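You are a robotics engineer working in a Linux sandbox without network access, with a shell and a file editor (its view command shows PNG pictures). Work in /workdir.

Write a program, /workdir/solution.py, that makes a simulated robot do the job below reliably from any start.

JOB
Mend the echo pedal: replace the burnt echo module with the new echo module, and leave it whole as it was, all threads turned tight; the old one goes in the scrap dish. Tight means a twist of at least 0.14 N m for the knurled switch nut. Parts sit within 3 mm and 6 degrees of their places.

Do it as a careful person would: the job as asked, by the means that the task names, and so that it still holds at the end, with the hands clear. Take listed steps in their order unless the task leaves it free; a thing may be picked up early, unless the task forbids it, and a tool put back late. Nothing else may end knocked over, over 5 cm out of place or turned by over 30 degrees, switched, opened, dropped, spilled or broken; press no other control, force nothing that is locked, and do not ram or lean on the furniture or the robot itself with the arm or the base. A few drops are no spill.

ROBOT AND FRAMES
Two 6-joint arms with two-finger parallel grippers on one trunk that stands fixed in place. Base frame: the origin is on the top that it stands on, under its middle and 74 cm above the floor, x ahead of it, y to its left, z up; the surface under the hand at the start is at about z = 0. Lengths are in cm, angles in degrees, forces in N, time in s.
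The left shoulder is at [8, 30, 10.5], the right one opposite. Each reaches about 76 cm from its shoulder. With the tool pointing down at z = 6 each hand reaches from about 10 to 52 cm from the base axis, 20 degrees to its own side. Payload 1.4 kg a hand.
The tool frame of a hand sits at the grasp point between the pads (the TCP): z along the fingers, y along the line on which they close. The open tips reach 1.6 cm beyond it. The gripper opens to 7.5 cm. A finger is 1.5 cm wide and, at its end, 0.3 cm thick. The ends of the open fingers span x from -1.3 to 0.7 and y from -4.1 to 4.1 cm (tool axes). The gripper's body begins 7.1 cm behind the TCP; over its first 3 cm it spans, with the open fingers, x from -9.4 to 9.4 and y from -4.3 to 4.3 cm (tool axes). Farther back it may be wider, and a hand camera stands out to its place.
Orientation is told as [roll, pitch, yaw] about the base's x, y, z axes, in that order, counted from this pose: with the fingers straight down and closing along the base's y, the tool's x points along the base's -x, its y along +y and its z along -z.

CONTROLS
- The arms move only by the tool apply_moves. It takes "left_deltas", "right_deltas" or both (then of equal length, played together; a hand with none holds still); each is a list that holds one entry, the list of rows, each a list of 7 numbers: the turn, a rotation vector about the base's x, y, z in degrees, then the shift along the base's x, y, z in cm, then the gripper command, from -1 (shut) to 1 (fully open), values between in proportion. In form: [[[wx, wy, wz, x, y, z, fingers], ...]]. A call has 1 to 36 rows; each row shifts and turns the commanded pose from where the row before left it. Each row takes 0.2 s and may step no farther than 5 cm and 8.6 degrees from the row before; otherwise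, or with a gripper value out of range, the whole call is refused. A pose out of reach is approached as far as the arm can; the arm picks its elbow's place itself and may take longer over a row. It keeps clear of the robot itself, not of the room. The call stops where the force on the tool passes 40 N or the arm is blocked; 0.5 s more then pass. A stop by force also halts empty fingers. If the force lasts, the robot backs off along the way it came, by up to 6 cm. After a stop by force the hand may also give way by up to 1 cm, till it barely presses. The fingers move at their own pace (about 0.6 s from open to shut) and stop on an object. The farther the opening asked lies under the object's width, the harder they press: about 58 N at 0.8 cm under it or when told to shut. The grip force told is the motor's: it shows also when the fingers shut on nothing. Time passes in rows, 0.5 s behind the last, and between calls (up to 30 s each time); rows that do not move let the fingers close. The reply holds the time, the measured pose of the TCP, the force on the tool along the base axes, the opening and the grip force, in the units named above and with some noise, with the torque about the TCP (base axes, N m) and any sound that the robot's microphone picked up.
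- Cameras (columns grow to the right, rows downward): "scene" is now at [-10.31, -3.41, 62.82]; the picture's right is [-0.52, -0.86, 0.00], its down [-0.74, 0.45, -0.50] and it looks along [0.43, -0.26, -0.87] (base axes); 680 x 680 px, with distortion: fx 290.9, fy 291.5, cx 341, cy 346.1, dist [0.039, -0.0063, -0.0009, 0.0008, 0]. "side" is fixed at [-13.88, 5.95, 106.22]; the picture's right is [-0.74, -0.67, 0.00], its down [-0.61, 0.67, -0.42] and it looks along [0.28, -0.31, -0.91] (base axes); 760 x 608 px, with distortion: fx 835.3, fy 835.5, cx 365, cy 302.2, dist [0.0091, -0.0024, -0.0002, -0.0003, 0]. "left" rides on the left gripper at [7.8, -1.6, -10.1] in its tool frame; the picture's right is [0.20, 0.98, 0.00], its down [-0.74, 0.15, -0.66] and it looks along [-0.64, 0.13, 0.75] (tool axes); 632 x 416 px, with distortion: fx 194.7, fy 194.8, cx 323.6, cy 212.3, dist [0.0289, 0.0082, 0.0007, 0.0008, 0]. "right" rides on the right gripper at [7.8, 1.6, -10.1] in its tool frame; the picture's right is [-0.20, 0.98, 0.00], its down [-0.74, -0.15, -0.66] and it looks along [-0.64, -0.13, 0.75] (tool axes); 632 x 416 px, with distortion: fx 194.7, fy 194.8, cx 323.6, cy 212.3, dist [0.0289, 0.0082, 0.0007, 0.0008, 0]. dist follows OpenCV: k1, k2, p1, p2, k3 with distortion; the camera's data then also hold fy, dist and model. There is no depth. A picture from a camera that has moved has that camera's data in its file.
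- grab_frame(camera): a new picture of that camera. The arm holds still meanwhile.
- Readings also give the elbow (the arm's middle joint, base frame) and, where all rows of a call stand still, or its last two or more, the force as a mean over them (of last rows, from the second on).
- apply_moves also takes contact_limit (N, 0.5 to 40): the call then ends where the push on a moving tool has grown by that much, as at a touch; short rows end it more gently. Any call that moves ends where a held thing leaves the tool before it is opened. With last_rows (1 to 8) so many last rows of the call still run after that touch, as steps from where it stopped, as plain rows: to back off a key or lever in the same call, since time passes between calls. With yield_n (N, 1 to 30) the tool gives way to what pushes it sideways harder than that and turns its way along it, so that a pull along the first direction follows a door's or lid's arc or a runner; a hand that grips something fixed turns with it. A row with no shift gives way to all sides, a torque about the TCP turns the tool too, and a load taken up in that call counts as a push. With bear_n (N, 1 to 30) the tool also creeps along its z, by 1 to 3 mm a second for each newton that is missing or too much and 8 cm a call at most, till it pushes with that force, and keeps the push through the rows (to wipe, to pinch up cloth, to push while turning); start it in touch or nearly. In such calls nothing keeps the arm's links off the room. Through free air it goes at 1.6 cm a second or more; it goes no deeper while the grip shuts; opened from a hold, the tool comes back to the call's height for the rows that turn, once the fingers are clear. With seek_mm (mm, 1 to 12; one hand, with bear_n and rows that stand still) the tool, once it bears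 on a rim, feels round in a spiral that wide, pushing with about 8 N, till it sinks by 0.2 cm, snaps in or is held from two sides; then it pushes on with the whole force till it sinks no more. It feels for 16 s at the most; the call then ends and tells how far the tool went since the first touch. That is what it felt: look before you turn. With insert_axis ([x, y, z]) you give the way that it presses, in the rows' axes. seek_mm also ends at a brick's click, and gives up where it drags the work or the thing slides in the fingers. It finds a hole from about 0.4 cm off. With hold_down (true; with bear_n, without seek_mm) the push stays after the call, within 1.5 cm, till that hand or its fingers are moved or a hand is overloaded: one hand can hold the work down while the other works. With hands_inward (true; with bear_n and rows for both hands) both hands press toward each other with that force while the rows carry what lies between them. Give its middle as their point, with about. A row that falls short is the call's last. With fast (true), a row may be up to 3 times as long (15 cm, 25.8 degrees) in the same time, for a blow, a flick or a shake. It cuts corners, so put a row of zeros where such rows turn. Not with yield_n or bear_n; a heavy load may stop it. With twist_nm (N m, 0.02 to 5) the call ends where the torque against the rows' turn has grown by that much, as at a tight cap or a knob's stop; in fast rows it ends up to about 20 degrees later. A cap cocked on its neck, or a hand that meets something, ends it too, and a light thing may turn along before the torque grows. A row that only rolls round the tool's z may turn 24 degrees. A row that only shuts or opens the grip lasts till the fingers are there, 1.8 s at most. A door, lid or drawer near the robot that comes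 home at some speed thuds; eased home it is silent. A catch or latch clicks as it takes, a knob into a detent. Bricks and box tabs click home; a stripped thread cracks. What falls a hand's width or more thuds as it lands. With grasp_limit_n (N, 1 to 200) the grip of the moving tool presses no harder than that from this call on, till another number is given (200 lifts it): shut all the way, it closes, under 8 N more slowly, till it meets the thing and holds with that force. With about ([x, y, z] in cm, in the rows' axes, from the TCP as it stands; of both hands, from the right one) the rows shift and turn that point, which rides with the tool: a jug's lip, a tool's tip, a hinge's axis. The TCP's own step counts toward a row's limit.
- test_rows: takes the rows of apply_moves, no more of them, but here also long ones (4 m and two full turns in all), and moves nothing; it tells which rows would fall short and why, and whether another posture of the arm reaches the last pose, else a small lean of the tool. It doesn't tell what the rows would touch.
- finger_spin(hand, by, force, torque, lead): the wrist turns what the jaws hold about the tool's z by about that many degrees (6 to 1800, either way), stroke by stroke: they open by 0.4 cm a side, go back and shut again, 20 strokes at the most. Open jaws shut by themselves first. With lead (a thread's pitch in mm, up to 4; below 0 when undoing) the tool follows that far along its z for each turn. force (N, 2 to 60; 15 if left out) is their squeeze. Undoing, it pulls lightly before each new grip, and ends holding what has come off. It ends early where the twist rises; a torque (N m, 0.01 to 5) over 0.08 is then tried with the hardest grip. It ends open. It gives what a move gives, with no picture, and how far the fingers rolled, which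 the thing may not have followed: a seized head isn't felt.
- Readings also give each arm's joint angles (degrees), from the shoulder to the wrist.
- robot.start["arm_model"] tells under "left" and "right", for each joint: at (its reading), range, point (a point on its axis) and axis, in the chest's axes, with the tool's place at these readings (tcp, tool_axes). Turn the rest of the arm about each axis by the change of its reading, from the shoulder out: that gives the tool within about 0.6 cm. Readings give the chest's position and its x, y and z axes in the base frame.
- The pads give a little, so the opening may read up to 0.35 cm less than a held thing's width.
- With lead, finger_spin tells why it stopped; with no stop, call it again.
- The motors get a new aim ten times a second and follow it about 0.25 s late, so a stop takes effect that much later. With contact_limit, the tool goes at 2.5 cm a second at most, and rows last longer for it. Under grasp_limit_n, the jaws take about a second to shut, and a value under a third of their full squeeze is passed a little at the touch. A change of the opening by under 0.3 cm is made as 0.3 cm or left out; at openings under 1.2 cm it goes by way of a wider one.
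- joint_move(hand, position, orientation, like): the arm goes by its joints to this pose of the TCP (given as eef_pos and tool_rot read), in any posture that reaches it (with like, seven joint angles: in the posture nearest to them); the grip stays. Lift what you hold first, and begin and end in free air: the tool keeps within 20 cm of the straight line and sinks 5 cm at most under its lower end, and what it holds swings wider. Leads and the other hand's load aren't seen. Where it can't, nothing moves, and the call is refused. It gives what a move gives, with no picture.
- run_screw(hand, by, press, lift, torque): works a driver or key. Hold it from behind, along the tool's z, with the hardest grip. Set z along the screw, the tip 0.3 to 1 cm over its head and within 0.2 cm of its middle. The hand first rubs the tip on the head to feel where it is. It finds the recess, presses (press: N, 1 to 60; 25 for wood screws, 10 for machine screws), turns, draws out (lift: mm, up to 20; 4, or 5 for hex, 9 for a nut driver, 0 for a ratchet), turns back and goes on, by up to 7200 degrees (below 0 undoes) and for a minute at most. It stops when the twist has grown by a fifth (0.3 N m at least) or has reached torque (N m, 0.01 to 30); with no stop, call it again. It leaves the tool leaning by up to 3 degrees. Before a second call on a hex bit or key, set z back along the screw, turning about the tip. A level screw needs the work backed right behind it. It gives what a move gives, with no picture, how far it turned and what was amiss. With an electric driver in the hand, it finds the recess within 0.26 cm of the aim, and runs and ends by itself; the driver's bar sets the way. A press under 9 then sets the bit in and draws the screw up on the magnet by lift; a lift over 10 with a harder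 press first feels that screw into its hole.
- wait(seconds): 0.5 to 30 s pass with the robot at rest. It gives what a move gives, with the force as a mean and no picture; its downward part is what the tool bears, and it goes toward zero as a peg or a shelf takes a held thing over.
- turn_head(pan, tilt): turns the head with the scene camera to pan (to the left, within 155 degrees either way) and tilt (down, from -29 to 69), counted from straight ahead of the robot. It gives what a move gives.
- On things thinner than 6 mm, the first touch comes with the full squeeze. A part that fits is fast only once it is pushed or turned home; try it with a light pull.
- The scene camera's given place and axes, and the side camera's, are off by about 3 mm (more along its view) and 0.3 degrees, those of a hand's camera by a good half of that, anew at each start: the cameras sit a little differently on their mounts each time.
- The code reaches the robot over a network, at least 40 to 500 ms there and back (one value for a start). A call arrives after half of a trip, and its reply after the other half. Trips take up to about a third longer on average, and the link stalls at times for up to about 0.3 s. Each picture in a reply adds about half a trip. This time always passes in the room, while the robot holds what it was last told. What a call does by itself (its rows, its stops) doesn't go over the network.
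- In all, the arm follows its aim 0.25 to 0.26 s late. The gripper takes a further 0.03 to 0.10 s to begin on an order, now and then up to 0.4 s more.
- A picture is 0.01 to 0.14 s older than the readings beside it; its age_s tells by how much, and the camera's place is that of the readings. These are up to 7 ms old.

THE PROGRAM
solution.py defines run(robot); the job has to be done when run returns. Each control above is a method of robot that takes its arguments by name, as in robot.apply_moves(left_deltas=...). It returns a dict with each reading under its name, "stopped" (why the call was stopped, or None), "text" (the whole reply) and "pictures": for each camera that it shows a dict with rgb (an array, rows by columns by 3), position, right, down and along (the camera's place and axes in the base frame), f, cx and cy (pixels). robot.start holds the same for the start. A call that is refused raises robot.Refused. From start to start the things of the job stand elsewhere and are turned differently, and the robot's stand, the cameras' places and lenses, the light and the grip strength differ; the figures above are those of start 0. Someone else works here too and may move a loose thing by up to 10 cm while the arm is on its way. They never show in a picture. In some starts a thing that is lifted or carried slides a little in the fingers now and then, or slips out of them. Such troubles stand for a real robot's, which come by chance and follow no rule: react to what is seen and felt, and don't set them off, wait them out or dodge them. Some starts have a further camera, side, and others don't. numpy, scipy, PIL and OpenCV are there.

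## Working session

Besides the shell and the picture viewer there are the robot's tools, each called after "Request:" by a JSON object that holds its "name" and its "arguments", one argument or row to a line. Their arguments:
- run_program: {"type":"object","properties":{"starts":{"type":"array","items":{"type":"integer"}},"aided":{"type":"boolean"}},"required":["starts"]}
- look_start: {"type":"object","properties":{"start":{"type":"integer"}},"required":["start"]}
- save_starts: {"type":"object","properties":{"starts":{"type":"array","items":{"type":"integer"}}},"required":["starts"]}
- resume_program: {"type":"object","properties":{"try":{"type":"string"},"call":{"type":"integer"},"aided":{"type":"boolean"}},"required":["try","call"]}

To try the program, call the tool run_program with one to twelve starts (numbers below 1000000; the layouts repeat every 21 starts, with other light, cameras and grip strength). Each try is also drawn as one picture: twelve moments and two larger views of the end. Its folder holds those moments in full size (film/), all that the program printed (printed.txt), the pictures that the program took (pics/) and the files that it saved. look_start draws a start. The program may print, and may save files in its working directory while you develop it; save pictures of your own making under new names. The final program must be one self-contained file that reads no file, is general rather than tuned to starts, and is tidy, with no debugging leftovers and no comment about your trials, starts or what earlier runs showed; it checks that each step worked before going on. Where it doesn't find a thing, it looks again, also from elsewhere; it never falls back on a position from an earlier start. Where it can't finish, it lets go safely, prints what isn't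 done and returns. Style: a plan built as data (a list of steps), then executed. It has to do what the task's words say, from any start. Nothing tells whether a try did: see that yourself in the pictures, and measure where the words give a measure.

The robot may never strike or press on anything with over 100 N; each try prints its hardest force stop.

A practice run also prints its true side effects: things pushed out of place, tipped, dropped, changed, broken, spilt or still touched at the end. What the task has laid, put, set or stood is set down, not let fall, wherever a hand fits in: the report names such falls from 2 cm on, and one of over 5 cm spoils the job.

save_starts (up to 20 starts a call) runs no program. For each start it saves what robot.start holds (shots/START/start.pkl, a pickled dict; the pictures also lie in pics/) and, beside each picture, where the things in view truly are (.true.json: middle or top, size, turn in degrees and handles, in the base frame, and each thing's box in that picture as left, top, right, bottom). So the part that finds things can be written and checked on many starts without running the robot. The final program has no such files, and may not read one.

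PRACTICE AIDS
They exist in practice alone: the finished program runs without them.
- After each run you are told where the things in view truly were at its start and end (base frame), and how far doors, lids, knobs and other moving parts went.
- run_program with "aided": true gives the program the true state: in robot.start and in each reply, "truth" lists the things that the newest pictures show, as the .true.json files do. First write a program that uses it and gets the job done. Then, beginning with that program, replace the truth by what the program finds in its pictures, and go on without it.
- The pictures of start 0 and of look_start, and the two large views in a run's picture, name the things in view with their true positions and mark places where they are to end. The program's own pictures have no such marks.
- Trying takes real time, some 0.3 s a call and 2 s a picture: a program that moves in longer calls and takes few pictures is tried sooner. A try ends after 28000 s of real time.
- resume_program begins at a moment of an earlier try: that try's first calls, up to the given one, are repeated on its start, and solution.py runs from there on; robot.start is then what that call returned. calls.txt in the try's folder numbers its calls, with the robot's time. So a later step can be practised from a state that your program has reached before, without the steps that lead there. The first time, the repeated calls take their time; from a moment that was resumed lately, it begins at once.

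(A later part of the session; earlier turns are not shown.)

```bash
cd /workdir; ls; ls src dev; wc -l src/*.py; cat src/a_geo.py src/b_arm.py
```

```text
dev
pics
runs
shots
solution.py
src
start0
tmp
dev:
__pycache__
arm.py
base1.py
base2.py
base3.py
cal1.py
cal2.py
chk.py
cov1.py
devlog.py
dish1.py
draw.py
ex.py
ex2.py
ex3.py
fing.py
fing2.py
fit0.py
geo.py
kin.py
o.sh
ov.py
ped2.py
pr.sh
shapefit.py
t_col.py
t_leaf.py
t_leaf2.py
t_plan.py
t_spot.py
view.py
vis.py

src:
a_geo.py
b_arm.py
c_vis.py
d_things.py
e_rig.py
f_bench.py
g_plan.py
   94 src/a_geo.py
  121 src/b_arm.py
  284 src/c_vis.py
  129 src/d_things.py
  175 src/e_rig.py
  202 src/f_bench.py
  208 src/g_plan.py
 1213 total
import cv2
import numpy as np
from scipy.spatial import ConvexHull
from scipy.spatial.transform import Rotation

# ---------------------------------------------------------------- poses (4 x 4, cm and degrees)

DOWN = np.diag([-1.0, 1.0, -1.0])
UP = np.array([0.0, 0.0, 1.0])


class Trouble(Exception):
    """A step did not work as meant."""


def norm(vector, axis=None):
    return np.linalg.norm(vector, axis=axis)


def unit(vector):
    return vector / np.maximum(np.linalg.norm(vector, axis=-1, keepdims=True), 1e-9)


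def dot(a, b):
    return np.sum(a * b, axis=-1)


def stack(*columns):
    return np.stack(np.broadcast_arrays(*columns), -1).astype(float)


def wrap(angle, period=360.0):
    return (angle + period / 2) % period - period / 2


def turn(vector):
    vector = np.asarray(vector, float)
    return Rotation.from_rotvec(vector.reshape(-1, 3), degrees=True).as_matrix().reshape(vector.shape + (3,))


def turn_of(matrix):
    return Rotation.from_matrix(matrix[:3, :3]).as_rotvec(degrees=True)


def pose(position=(0, 0, 0), rotation=np.eye(3)):
    out = np.zeros(np.broadcast_shapes(np.shape(position)[:-1], rotation.shape[:-2]) + (4, 4))
    out[..., :3, :3], out[..., :3, 3], out[..., 3, 3] = rotation, position, 1
    return out


def flat(x=0.0, y=0.0, z=0.0, yaw=0.0):
    return pose(stack(x, y, z), turn(stack(0, 0, yaw)))


def inv(frame):
    back = np.swapaxes(frame[..., :3, :3], -1, -2)
    return pose(-(back @ frame[..., :3, 3:])[..., 0], back)


def carry(frame, points):
    """Points of a frame in its parent's axes; a batch of frames gives a batch of point lists."""
    shift = frame[:3, 3] if frame.ndim == 2 else frame[..., None, :3, 3]
    return np.asarray(points, float) @ np.swapaxes(frame[..., :3, :3], -1, -2) + shift


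def yaw_of(frame):
    return np.degrees(np.arctan2(frame[..., 1, 0], frame[..., 0, 0]))


def tilt_of(frame):
    return np.degrees(np.arccos(np.clip(frame[..., 2, 2], -1, 1)))


def raised(frame, height):
    return flat(z=height) @ frame


def nudge(frame, step):
    """Shifts a frame by step[:3] and turns it about its origin by step[3:], in its parent's axes."""
    return pose(frame[:3, 3] + step[..., :3], turn(step[..., 3:]) @ frame[:3, :3])


def gap(goal, frame):
    """The step that nudges frame onto goal."""
    return np.r_[goal[:3, 3] - frame[:3, 3], turn_of(goal[:3, :3] @ frame[:3, :3].T)]


def own_gap(goal, frame):
    """The same step in the frame's own axes."""
    return gap(inv(frame) @ goal, np.eye(4))


def spread_of(*sigmas):
    return np.diag(np.square(sigmas))
from a_geo import *

# ---------------------------------------------------------------- the arms

TIP = 1.6
FINGER_BEADS = ([(x, 0.12, 1.35, 0.27) for x in (0.45, -0.3)] + [(x, 0.2, 0.65, 0.33) for x in (0.38, -0.3, -0.95)]
                + [(x, 0.28, -0.25, 0.45) for x in (0.28, -0.65, -1.6)]
                + [(x, 0.38, -1.4, 0.65) for x in (0.1, -1.2, -2.4)]
                + [(-0.5, 0.6, -3.0, 1.1), (-0.9, 1.2, -4.7, 1.5), (-3.3, 0.6, -4.0, 1.3), (-5.6, 0.6, -5.4, 1.3)])
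BODY_BEADS = ([(x, y, -7.6, 1.7) for x in (-7.8, -5.5, -3.2, -1.0) for y in (-2.7, 0, 2.7)]
              + [(-4.4, 0, z, 3.1) for z in (-10.5, -13.5, -16.5)])
CAMERA_BEADS = [(7.8, -10.1, 2.0), (4.8, -11.2, 1.2), (2.0, -12.0, 1.2)]
LINK_BEADS = [("motor", "cross", 2, 3.5), ("wrist", "cross", 2, 4.0), ("elbow", "wrist", 6, 4.2),
              ("shoulder", "elbow", 6, 4.5)]
SLIM_BEADS = 22
JOINT_STIFFNESS = np.array([80.0, 80.0, 80.0, 10.0, 10.0, 10.0])


class Linkage:
    """Closed-form postures of one arm, with the link lengths of the robot's own model."""

    def __init__(self, model, chest):
        used = [0, 1, 3, 4, 5, 6]
        points = carry(chest, np.array(model["point"])[used])
        axes = unit(np.array(model["axis"])[used] @ chest[:3, :3].T)
        tool = chest @ pose(model["tcp"], Rotation.from_matrix(np.array(model["tool_axes"]).T).as_matrix())
        cross = points[5] + axes[5] * dot(points[4] - points[5], axes[5])
        self.base = np.r_[points[0, :2], points[1, 2]]
        self.outward = np.sign(self.base[1])
        self.lead = norm(points[1, :2] - points[0, :2])
        self.upper, self.fore, self.drop = norm(np.diff([*points[1:4], cross], axis=0), 1)
        self.cross = carry(inv(tool), cross)
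        at = np.array(model["at"])[used]
        self.zero = np.zeros(6)
        self.zero[1:4] = at[1:4] - self.posture(tool)["q"][1:4]
        self.range = np.array(model["range"])[used]
        self.range[[0, 4]] -= np.array([np.mean(self.range[0]), 90.0])[:, None]

    def posture(self, tools):
        """Joint angles, joint places and the reach left over (cm) for tool poses of any batch shape."""
        x, z = tools[..., :3, 0], tools[..., :3, 2]
        cross = tools[..., :3, :3] @ self.cross + tools[..., :3, 3]
        out = unit((cross - self.base) * [1, 1, 0])
        side = np.cross(UP, out)
        down = unit(z - side * dot(z, side)[..., None])
        ahead = np.cross(down, side)
        shoulder, wrist = self.base + self.lead * out, cross - self.drop * down
        span = norm(wrist - shoulder, -1)
        a, b = self.upper, self.fore
        lean = np.arctan2(dot(wrist - shoulder, out), (wrist - shoulder)[..., 2])
        lean = lean - np.arccos(np.clip((a * a + span ** 2 - b * b) / (2 * a * span), -1, 1))
        bend = np.arccos(np.clip((span ** 2 - a * a - b * b) / (2 * a * b), -1, 1))
        pitch = np.arctan2(dot(down, out), down[..., 2]) % (2 * np.pi) - lean - bend
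        roll = np.arctan2(dot(np.cross(-ahead, x), z), dot(-ahead, x))
        q = np.degrees(np.stack([np.arctan2(out[..., 1], out[..., 0]), lean, bend, pitch,
                                 np.arcsin(np.clip(dot(z, side), -1, 1)), roll], -1)) + self.zero
        elbow = shoulder + a * (np.sin(lean)[..., None] * out + np.cos(lean)[..., None] * UP)
        hinges = [(self.base, UP), (shoulder, side), (elbow, side), (wrist, side), (cross, ahead), (cross, z)]
        return dict(q=q, shoulder=shoulder, elbow=elbow, wrist=wrist, cross=cross, motor=cross + 6.3 * ahead,
                    hinges=hinges, spare=a + b - span)

    def bend(self, tools, angles):
        """Where the tool goes when each joint turns by its angle."""
        for (point, axis), angle in reversed(list(zip(self.posture(tools)["hinges"], angles))):
            tools = pose(point, turn(axis * angle)) @ pose(-point) @ tools
        return tools

    def jacobian(self, tool):
        """Tool step (as for nudge) per degree of each joint."""
        return np.column_stack([np.r_[np.radians(np.cross(axis, tool[:3, 3] - point)), axis]
                                for point, axis in self.posture(tool)["hinges"]])

    def give(self, tool, force):
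        """The step by which the command has to lead the tool to press with a force."""
        jacobian = self.jacobian(tool)
        torques = np.degrees(jacobian[:3]).T @ force / 100
        return jacobian @ np.degrees(torques / JOINT_STIFFNESS)

    def beads(self, tools, width):
        """The arm as spheres (x, y, z, radius), from the fingertips on."""
        joints = self.posture(tools)
        fingers = np.array([(x, sign * y, z, r) for x, y, z, r in FINGER_BEADS for sign in (1, -1)])
        fingers = fingers + np.multiply.outer(width / 2, np.sign(fingers) * [0, 1, 0, 0])
        camera = [(x, -0.205 * x * self.outward, z, r) for x, z, r in CAMERA_BEADS]
        beads = [placed(tools, fingers), placed(tools, np.array(BODY_BEADS + camera))]
        for a, b, count, radius in LINK_BEADS:
            share = np.linspace(0, 1, count, endpoint=False)[:, None]
            places = joints[a][..., None, :] * (1 - share) + joints[b][..., None, :] * share
            beads.append(stack(*np.moveaxis(places, -1, 0), radius))
        return np.concatenate(beads, -2)

    def freedom(self, tools):
        """How far (about degrees) the arm is from the nearest end of a joint or of its reach."""
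        joints = self.posture(tools)
        ends = np.minimum(joints["q"] - self.range[:, 0], self.range[:, 1] - joints["q"])
        return np.minimum(ends.min(-1), 6 * joints["spare"] - 3)

    def coordinates(self, tool):
        """Place, lean and spin of the tool; blending these never turns the wrist through its stop."""
        axis = np.cross(-UP, tool[:3, 2])
        lean = unit(axis) * np.degrees(np.arctan2(norm(axis), -tool[2, 2]))
        heading = self.posture(tool)["q"][0]
        spin = heading + wrap(yaw_of(turn(-lean) @ tool[:3, :3] @ DOWN) - heading)
        return np.r_[tool[:3, 3], lean[:2], spin]


def tool_at(coordinates):
    x, y, z, a, b, spin = np.moveaxis(np.asarray(coordinates, float), -1, 0)
    return pose(stack(x, y, z), turn(stack(a, b, 0)) @ turn(stack(0, 0, spin)) @ DOWN)


def placed(frames, beads):
    return stack(*np.moveaxis(carry(frames, beads[..., :3]), -1, 0), beads[..., 3])


def bead_gap(a, b):
    """The least gap between two sets of spheres."""
    a, b = a.astype(np.float32), b.astype(np.float32)
    square = (dot(a[..., :3], a[..., :3])[..., :, None] + dot(b[..., :3], b[..., :3])[..., None, :]
              - 2 * a[..., :3] @ np.swapaxes(b[..., :3], -1, -2))
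    return (np.sqrt(np.maximum(square, 0)) - a[..., :, None, 3] - b[..., None, :, 3]).min((-1, -2))
```

```bash
cd /workdir; cat src/c_vis.py src/d_things.py
```

```text
from b_arm import *

# ---------------------------------------------------------------- shapes and their edges in a picture


class View:
    """One picture with its camera; told is the camera's pose as the robot gives it."""

    def __init__(self, picture):
        self.rgb = np.asarray(picture["rgb"])
        axes = np.column_stack([picture[k] for k in ("right", "down", "along")])
        self.told = pose(picture["position"], Rotation.from_matrix(axes).as_matrix())
        self.focal = np.array([picture["f"], picture.get("fy", picture["f"])], float)
        self.centre = np.array([picture["cx"], picture["cy"]], float)
        self.dist = np.asarray(picture.get("dist", np.zeros(5)), float)
        self.size = np.array(self.rgb.shape[1::-1])
        self.image = np.sqrt(self.rgb.astype(np.float32) / 255 + 0.04)
        self.kept = {}

    def project(self, points):
        """Pixels of points given in the camera's axes."""
        z = np.maximum(points[..., 2], 0.05)
        x, y = points[..., 0] / z, points[..., 1] / z
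        k1, k2, p1, p2, k3 = self.dist
        r2 = np.minimum(x * x + y * y, 5.0)
        scale = 1 + r2 * (k1 + r2 * (k2 + r2 * k3))
        u = x * scale + 2 * p1 * x * y + p2 * (r2 + 2 * x * x)
        v = y * scale + p1 * (r2 + 2 * y * y) + 2 * p2 * x * y
        return np.stack([u, v], -1) * self.focal + self.centre

    def inside(self, pixels, margin=2):
        return np.all((pixels >= margin) & (pixels <= self.size - 1 - margin), axis=-1)

    def smooth(self, blur):
        if blur not in self.kept:
            self.kept[blur] = cv2.GaussianBlur(self.image, (0, 0), blur)
        return self.kept[blur]

    def slopes(self, blur):
        """The colour gradient's structure tensor (xx, xy, yy) at each pixel."""
        if -blur not in self.kept:
            dy, dx = np.gradient(self.smooth(blur), axis=(0, 1))
            self.kept[-blur] = np.stack([(dx * dx).sum(2), (dx * dy).sum(2), (dy * dy).sum(2)], -1)
        return self.kept[-blur]

    def tints(self, pixels):
        """Red and blue against green, and brightness, all as logarithms."""
        red, green, blue = np.moveaxis(np.log(sample(pixels, self.smooth(0.6)) ** 2 - 0.016), -1, 0)
        return stack(red - green, blue - green, green)


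def sample(pixels, image):
    grid = np.ascontiguousarray(pixels, np.float32)
    return cv2.remap(image, grid, None, cv2.INTER_LINEAR, borderMode=cv2.BORDER_REPLICATE)


def rounded(length, width, radius=0.0, at=(0.0, 0.0)):
    """Outline of a rectangle with round corners, counter-clockwise."""
    points = []
    for k, corner in enumerate([(1, 1), (-1, 1), (-1, -1), (1, -1)]):
        angles = np.radians(90 * k + np.linspace(0, 90, 4 if radius else 1))
        middle = np.array(corner) * [length / 2 - radius, width / 2 - radius]
        points += list(middle + radius * np.c_[np.cos(angles), np.sin(angles)])
    return np.array(points) + at


def circle(radius, at=(0.0, 0.0)):
    angles = np.linspace(0, 2 * np.pi, 32 if radius > 0.5 else 16, endpoint=False)
    return radius * np.c_[np.cos(angles), np.sin(angles)] + at


def stitches(starts, ends, pitch):
    """Evenly spread points on line segments, with their directions and the segment of each."""
    lengths = norm(ends - starts, 1)
    counts = np.maximum(np.round(lengths / pitch), 1).astype(int)
    owner = np.repeat(np.arange(len(starts)), counts)
    share = (np.concatenate([np.arange(c) for c in counts]) + 0.5) / counts[owner]
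    return starts[owner] + share[:, None] * (ends - starts)[owner], unit(ends - starts)[owner], owner


class Solid:
    """A convex body that hides what lies behind it."""

    def __init__(self, corners):
        self.corners = np.asarray(corners, float)
        self.planes = np.unique(ConvexHull(self.corners).equations.round(6), axis=0)

    def hides(self, eye, points, grow=0.0):
        normals, offsets = self.planes[:, :3], self.planes[:, 3] - grow
        start = normals @ eye + offsets
        slope = (points - eye) @ normals.T
        cut = -start / np.where(np.abs(slope) < 1e-9, 1e-9, slope)
        enter = np.where(slope < 0, cut, 0.0).max(1)
        return enter < np.minimum(np.where(slope >= 0, cut, 1.0).min(1), 1.0)


class Balls:
    """Spheres that hide what lies behind them."""

    def __init__(self, beads):
        self.beads = beads

    def hides(self, eye, points, grow=0.0):
        centres, length = self.beads[:, :3] - eye, norm(points - eye, 1)[:, None]
        along = unit(points - eye) @ centres.T
        aside = dot(centres, centres) - along ** 2 + (along - np.clip(along, 0, length)) ** 2
        return (aside < (self.beads[:, 3] + grow) ** 2).any(1)


class Prism(Solid):
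    """An upright convex prism; weights tell the trust in its top, foot and side edges."""

    def __init__(self, outline, foot, top, weights=(1.0, 0.5, 1.0), pitch=0.18):
        self.rings = [stack(*outline.T, top), stack(*outline.T, foot)]
        super().__init__(np.vstack(self.rings))
        self.weights = weights
        self.rims = [stitches(ring, np.roll(ring, -1, 0), pitch) for ring in self.rings]
        self.ribs = stitches(self.rings[1], self.rings[0], pitch)
        self.outward = np.cross(np.roll(self.rings[1], -1, 0) - self.rings[1], UP)

    def edges(self, eye):
        front = dot(eye - self.rings[1], self.outward) > 0
        above, below = eye[2] > self.rings[0][0, 2], eye[2] < self.rings[1][0, 2]
        shown = (front | above, front | below, front != np.roll(front, 1))
        for (points, ways, owner), seen, weight in zip([*self.rims, self.ribs], shown, self.weights):
            yield points[seen[owner]], ways[seen[owner]], weight

    def block(self):
        middle, half = self.corners.mean(0), np.ptp(self.corners, axis=0) / 2
        slack = half[0] + half[1] - (self.corners - middle)[:, :2].sum(1).max()
        return Block(pose(middle), half, slack / (2 - np.sqrt(2)))


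class Block(Solid):
    """A box with round upright edges, as an obstacle."""

    def __init__(self, frame, half, radius=0.0):
        super().__init__(carry(frame, stack(*np.meshgrid(*[[-1, 1]] * 3)).reshape(-1, 3) * half))
        self.back, self.core, self.radius = inv(frame), np.array(half) - [radius, radius, 0], radius

    def distance(self, points):
        x, y, z = (np.abs(carry(self.back, points)) - self.core).T
        aside = np.hypot(np.maximum(x, 0), np.maximum(y, 0)) + np.minimum(np.maximum(x, y), 0) - self.radius
        return np.hypot(np.maximum(aside, 0), np.maximum(z, 0)) + np.minimum(np.maximum(aside, z), 0)


class Mark:
    """A line through points: a printed outline, the rim of a hole or a silhouette."""

    def __init__(self, points, weight=1.0, pitch=0.18):
        points = np.asarray(points, float)
        self.points, self.ways, _ = stitches(points[:-1], points[1:], pitch)
        self.weight = weight

    def edges(self, eye):
        yield self.points, self.ways, self.weight


def loop(outline, z, weight=1.0):
    return Mark(stack(*np.vstack([outline, outline[:1]]).T, z), weight)


def unhidden(points, blockers):
    """Which points (camera axes) no blocker (solid, its frame in the camera's axes, margin) hides."""
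    seen = points[:, 2] > 1.0
    for solid, place, grow in blockers:
        back = inv(place)
        seen[seen] = ~solid.hides(back[:3, 3], carry(back, points[seen]), grow)
    return seen


def visible_edges(shape, frame, blockers=()):
    """Points, directions and weights of the edges that a camera sees of a shape at frame (camera axes)."""
    eye = inv(frame)[:3, 3]
    found = [(p, d, np.full(len(p), w)) for piece in shape for p, d, w in piece.edges(eye) if w]
    points, ways, weights = (np.concatenate(column) for column in zip(*found))
    own = [(piece, frame, -0.01) for piece in shape if isinstance(piece, Solid)]
    seen = unhidden(carry(frame, points + 0.05 * unit(eye - points)), own + list(blockers))
    return points[seen], ways[seen], weights[seen]


def normals_in(view, points, ways):
    pixels = view.project(points)
    return pixels, unit(view.project(points + 0.01 * ways) - pixels)[..., ::-1] * [1, -1]


def edge_scores(view, edges, frames, blur=1.0):
    """How well the edges lie on the picture's own, from 0 to 1, at each of the frames."""
    points, ways, weights = edges
    scores = []
    for batch in np.array_split(frames, 1 + len(frames) * max(len(points), 20) // 300000):
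        pixels, across = normals_in(view, carry(batch, points), ways @ batch[:, :3, :3].transpose(0, 2, 1))
        xx, xy, yy = np.moveaxis(sample(pixels, view.slopes(blur)), -1, 0)
        mine = np.maximum(xx * across[..., 0] ** 2 + 2 * xy * across[..., 0] * across[..., 1]
                          + yy * across[..., 1] ** 2, 0)
        strength = np.maximum(np.sqrt(mine) - np.sqrt(np.maximum(xx + yy - mine, 0)), 0) * np.hypot(blur, 1)
        scores.append((strength / (strength + 0.03) * view.inside(pixels)) @ weights / weights.sum())
    return np.concatenate(scores)


def edge_offsets(view, pixels, across, reach):
    """Distance (px) to the nearest clear edge along each normal, and how clear it is."""
    steps = np.arange(-reach - 1, reach + 1.01, 0.5)
    profile = sample(pixels[:, None] + across[:, None] * steps[:, None], view.smooth(0.6))
    slope, steps = norm(profile[:, 2:] - profile[:, :-2], 2), steps[1:-1]
    peak = (slope[:, 1:-1] >= slope[:, :-2]) & (slope[:, 1:-1] >= slope[:, 2:])
    liking = np.sqrt(slope) * np.exp(-0.5 * (steps / (0.55 * reach)) ** 2)
    best, rows = np.argmax(liking[:, 1:-1] * peak, 1) + 1, np.arange(len(pixels))
    a, b, c = (slope[rows, best + k] for k in (-1, 0, 1))
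    offsets = steps[best] + 0.5 * np.clip(0.5 * (a - c) / np.minimum(a - 2 * b + c, -1e-6), -1, 1)
    return offsets, np.clip((b - 0.015) / 0.04, 0, 1) * peak.any(1)


class Fit:
    """A shape's frame in a camera's axes; match is the share of its edges found, seen their number."""

    def __init__(self, frame, match=0.0, seen=0.0, information=np.zeros((6, 6))):
        self.frame, self.match, self.seen, self.information = frame, match, seen, information


def fit_edges(view, shape, frame, spread, blockers=(), reaches=(4, 3, 2, 2, 2), expected=None):
    """Draws a shape onto a picture's edges. spread: covariance of a step from expected, in its own axes."""
    expected = frame if expected is None else expected
    firmness = np.linalg.inv(spread)
    probes = nudge(np.eye(4), 1e-3 * np.eye(6))
    for reach in reaches:
        points, ways, weights = visible_edges(shape, frame, blockers)
        pixels, across = normals_in(view, carry(frame, points), ways @ frame[:3, :3].T)
        keep = view.inside(pixels, 4)
        if keep.sum() < 8:
            return Fit(frame)
        points, weights, pixels, across = points[keep], weights[keep], pixels[keep], across[keep]
        offsets, clear = edge_offsets(view, pixels, across, reach)
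        moves = dot(view.project(carry(frame @ probes, points)) - pixels, across).T / 1e-3
        drift, step = own_gap(frame, expected), np.zeros(6)
        for scale in reach * np.array([1.0, 0.6, 0.4, 0.3, 0.3, 0.3]):
            trust = weights * clear / (1 + ((offsets - moves @ step) / scale) ** 2) ** 2 * (2.0 / reach) ** 2
            information = moves.T @ (moves * trust[:, None])
            step = np.linalg.solve(information + firmness, moves.T @ (trust * offsets) - firmness @ drift)
        frame = frame @ nudge(np.eye(4), step)
    found = (np.abs(offsets - moves @ step) < 0.7) * (clear > 0.2)
    return Fit(frame, float(found @ weights / weights.sum()), float(weights.sum()), information)


def search(view, shape, frame, shift, swing, spread, blockers=(), tries=3):
    """Looks for a shape within shift (cm, in x and y) and swing (degrees) of frame; gives the best fit."""
    edges = visible_edges(shape, frame, blockers)
    if len(edges[0]) < 8:
        return Fit(frame)
    edges = [column[::1 + len(column) // 160] for column in edges]
    size, pixel = norm(edges[0][:, :2], 1).max(), norm(frame[:3, 3]) / view.focal[0]
    shift = np.broadcast_to(shift, 2)
    pitch = max(1.5 * pixel, np.sqrt(shift.prod()) / 16)
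    xs, ys = (np.arange(-np.ceil(s / pitch), np.ceil(s / pitch) + 0.5) * pitch for s in shift)
    count = int(np.radians(swing) * size / pitch / 1.5 + 0.5)
    yaws = np.arange(-count, count + 1) * swing / max(count, 1)
    x, y, yaw = (column.ravel() for column in np.meshgrid(xs, ys, yaws))
    frames = frame @ flat(x, y, 0, yaw)
    blur = float(np.clip(np.round(0.7 * pitch / pixel), 1, 4))
    scores, fits = edge_scores(view, edges, frames, blur), []
    for _ in range(tries):
        best = int(np.argmax(scores))
        fits.append(fit_edges(view, shape, frames[best], spread, blockers, (2 + 2 * blur, 2 + blur, 3, 2, 2, 2)))
        apart = norm(stack(x - x[best], y - y[best], np.radians(yaw - yaw[best]) * size), 1)
        scores = np.where(apart < 3 * pitch, -1, scores)
    return max(fits, key=lambda fit: fit.match * np.sqrt(fit.seen))


def finger_lines(width):
    """The fingers' outline as their own camera sees it, in the tool's axes."""
    outer = [(0.7, 0.27, 1.5), (0.7, 0.735, -1.1), (0.71, 2.18, -4.6)]
    inner = [(0.55, 0, 1.6), (-0.46, 0, 1.6), (-2.33, 0.04, -0.6), (-4.52, 0.2, -3.0)]
    return [Mark((np.array(line) + [0, width / 2, 0]) * [1, sign, 1], pitch=0.12)
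            for sign in (1, -1) for line in (outer, inner)]


def gripper(width):
    """The fingers and the gripper's body as solids, in the tool's axes."""
    tip = [(0.7, 0, 1.6), (-0.46, 0, 1.6), (0.7, 0.27, 1.6), (-0.46, 0.27, 1.6)]
    waist = [(0.7, 0, -1.1), (0.7, 0.74, -1.1), (-2.8, 0, -1.1), (-2.8, 0.5, -1.1)]
    root = [(0.7, 0, -5.6), (0.7, 2.6, -5.6), (-6.9, 0, -5.6), (-6.9, 1.0, -5.6)]
    fingers = [Solid((np.array(part) + [0, width / 2, 0]) * [1, sign, 1])
               for sign in (1, -1) for part in (tip + waist, waist + root)]
    return fingers + [Prism(rounded(10.2, max(width + 5.2, 8.6), at=(-4.4, 0)), -20, -5.6, pitch=9)]
from c_vis import *

# ---------------------------------------------------------------- the things of the job

KNOB_X, SOCKET_X, SWITCH_X = (-6.21, -3.01, 0.2), 3.1, 6.3
BOARD_Z, COVER_Z, DISH_FLOOR = 1.2, 3.7, 0.4
WOOD = np.array([0.16, -0.36])


def posts():
    """The shafts and the switch's neck, which stand out of the cover."""
    return ([Prism(circle(0.29, (x, 0)), 3.54, 4.71, (0.4, 0, 0.2)) for x in KNOB_X]
            + [Prism(circle(0.57, (SWITCH_X, 0)), 3.46, 4.48, (0.2, 0, 0.3)),
               Prism(circle(0.44, (SWITCH_X, 0)), 4.48, 5.28, (0.4, 0, 0.3))])


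def board():
    """The base plate with its circuit board."""
    pieces = [Prism(rounded(15.8, 5.55), 0, 0.72, (0.4, 0, 0), 0.25),
              Prism(rounded(15.04, 4.81), 0.72, BOARD_Z, (0.7, 0, 0), 0.25),
              Prism(rounded(1.72, 1.72, at=(SWITCH_X, 0)), BOARD_Z, 3.46, (0.7, 1, 1)),
              Prism(rounded(2.68, 3.85, at=(SOCKET_X, 0)), BOARD_Z, 1.74, (0.4, 0.7, 0))]
    for x in KNOB_X:
        pieces += [Prism(circle(0.77, (x, 0)), BOARD_Z, 3.54, (1, 0, 0)),
                   Prism(circle(0.31, (x + 1.21, 1.65)), BOARD_Z, 2.21, (0.3, 0, 0.5))]
        pieces += [Mark([(x + side, -2.1, 1.43), (x + side, -1.3, 1.43)]) for side in (-0.71, 0.71)]
    return pieces


def cover_shape(x, z):
    holes = [loop(circle(0.385, (x + at, 0)), z + 3.1, 0.5) for at in KNOB_X]
    holes.append(loop(circle(0.653, (x + SWITCH_X, 0)), z + 3.1, 0.5))
    return [Prism(rounded(16, 5.81, 0.45, (x, 0)), z, z + 3.1, (1, 0, 0.7), 0.25)] + holes


def knob_shape(x, z):
    return [Prism(circle(0.84, (x, 0)), z, z + 1.5)]


def nut_shape(x, z):
    return [Prism(circle(1.04, (x, 0)), z, z + 0.9, (0.6, 0.3, 0.3)), loop(circle(0.62, (x, 0)), z + 0.9, 0.6)]


def module_shape(x, z):
    return [Prism(rounded(2.2, 3.4, at=(x, 0)), z, z + 1.8, (1, 0.3, 0.7))]


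def dish_shape(x, z):
    return [Prism(rounded(11, 9, at=(x, 0)), z, z + 1.4, (1, 0.7, 1), 0.3)]


def leaflet_shape(x, z):
    corners = [(-21, -9.65, 0), (21, -9.65, 0), (21, 5.5, 26.5), (-21, 5.5, 26.5), (-21, -9.65, 0)]
    return [Mark(np.array(corners) + [x, 0, z], pitch=0.5)]


def blocks_of(shape):
    return [piece.block() for piece in shape if isinstance(piece, Prism)]


class Thing:
    """Something on the table. Its frame has its origin under its middle; tint is its colour against the
    table's, with the leeway for it; it looks the same after a turn by period."""

    def __init__(self, name, build, size, tint=None, period=180):
        self.name, self.shape, self.size = name, build(0, 0), np.array(size, float)
        self.tint, self.period = tint, period
        self.blocks = blocks_of(self.shape)
        self.frame = None


class Dish(Thing):
    def __init__(self, name, tint):
        super().__init__(name, dish_shape, (11, 9, 1.4), tint)
        walls = [rounded(11, 0.4, at=(0, 4.3 * side)) for side in (1, -1)]
        walls += [rounded(0.4, 9, at=(5.3 * side, 0)) for side in (1, -1)]
        self.blocks = blocks_of([Prism(wall, 0, 1.4) for wall in walls] + [Prism(rounded(11, 9), 0, DISH_FLOOR)])


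class Leaflet(Thing):
    def __init__(self):
        super().__init__("leaflet", leaflet_shape, (42, 19.3, 26.5))
        self.blocks = [Block(pose((0, -0.9, 12.25), turn((-29.8, 0, 0))), (21.0, 2.0, 15.3))]


class Part(Thing):
    """A part of the pedal. It is seated, held (its frame is then in the tool's axes) or lies loose.
    seat: its x and z in the pedal; clear: the lift that takes it off its seat; pinch: the height of the
    fingertips over its foot; spans: its widths for the evenly spaced turns of the hand that take it."""

    def __init__(self, name, build, size, tint, period, seat, clear, pinch, spans):
        super().__init__(name, build, size, tint, period)
        self.seat, self.seated_shape = flat(seat[0], 0, seat[1]), build(*seat)
        self.clear, self.pinch, self.spans = clear, pinch, np.array(spans)
        self.seated, self.hand = True, None
        x, y = (np.linspace(-1, 1, 1 + int(np.ceil(s / 1.6))) * (s / 2 - 0.4) for s in self.size[:2])
        self.beads = stack(*np.meshgrid(x, y, [0.4, self.size[2] - 0.4]), 0.4).reshape(-1, 4)


class Pedal(Thing):
    """The base with the parts that are seated on it."""

    def __init__(self, parts):
        super().__init__("pedal", cover_shape, (16, 5.8, COVER_Z), parts["cover"].tint, 360)
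        self.parts, self.posts, self.board = parts, posts(), board()
        self.assemble()

    def assemble(self):
        shut = self.parts["cover"].seated
        self.shape = self.posts + (self.board[:1] if shut else self.board)
        self.blocks = blocks_of(self.shape)
        self.shape = self.posts if shut else self.shape
        for part in self.parts.values():
            if part.seated and not (shut and part.seat[2, 3] == BOARD_Z):
                self.shape = self.shape + part.seated_shape


def make_parts():
    parts = [Part(f"knob {k + 1}", knob_shape, (1.7, 1.7, 1.55), (-0.18, 0.21, 0.13), 360, (x, 3.8), 0.95, 0.3,
                  [1.7] * 360) for k, x in enumerate(KNOB_X)]
    parts.append(Part("nut", nut_shape, (2.15, 2.15, 0.9), (-0.16, 0.33, 0.2), 0, (SWITCH_X, COVER_Z), 1.6, 0.22,
                      [2.15] * 360))
    parts.append(Part("cover", cover_shape, (16, 5.8, 3.1), (-0.73, 0.35, 0.38), 360, (0, 0.6), 4.7, 1.3,
                      [5.8] * 2))
    for name, tint in (("burnt module", (0.15, 0.1, 0.16)), ("new module", (0.35, -0.15, 0.3))):
        parts.append(Part(name, module_shape, (2.2, 3.4, 1.8), tint, 180, (SOCKET_X, BOARD_Z), 0.6, 0.75,
                          [3.4, 2.2] * 2))
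    parts[-1].seated = False
    return {part.name: part for part in parts}
```

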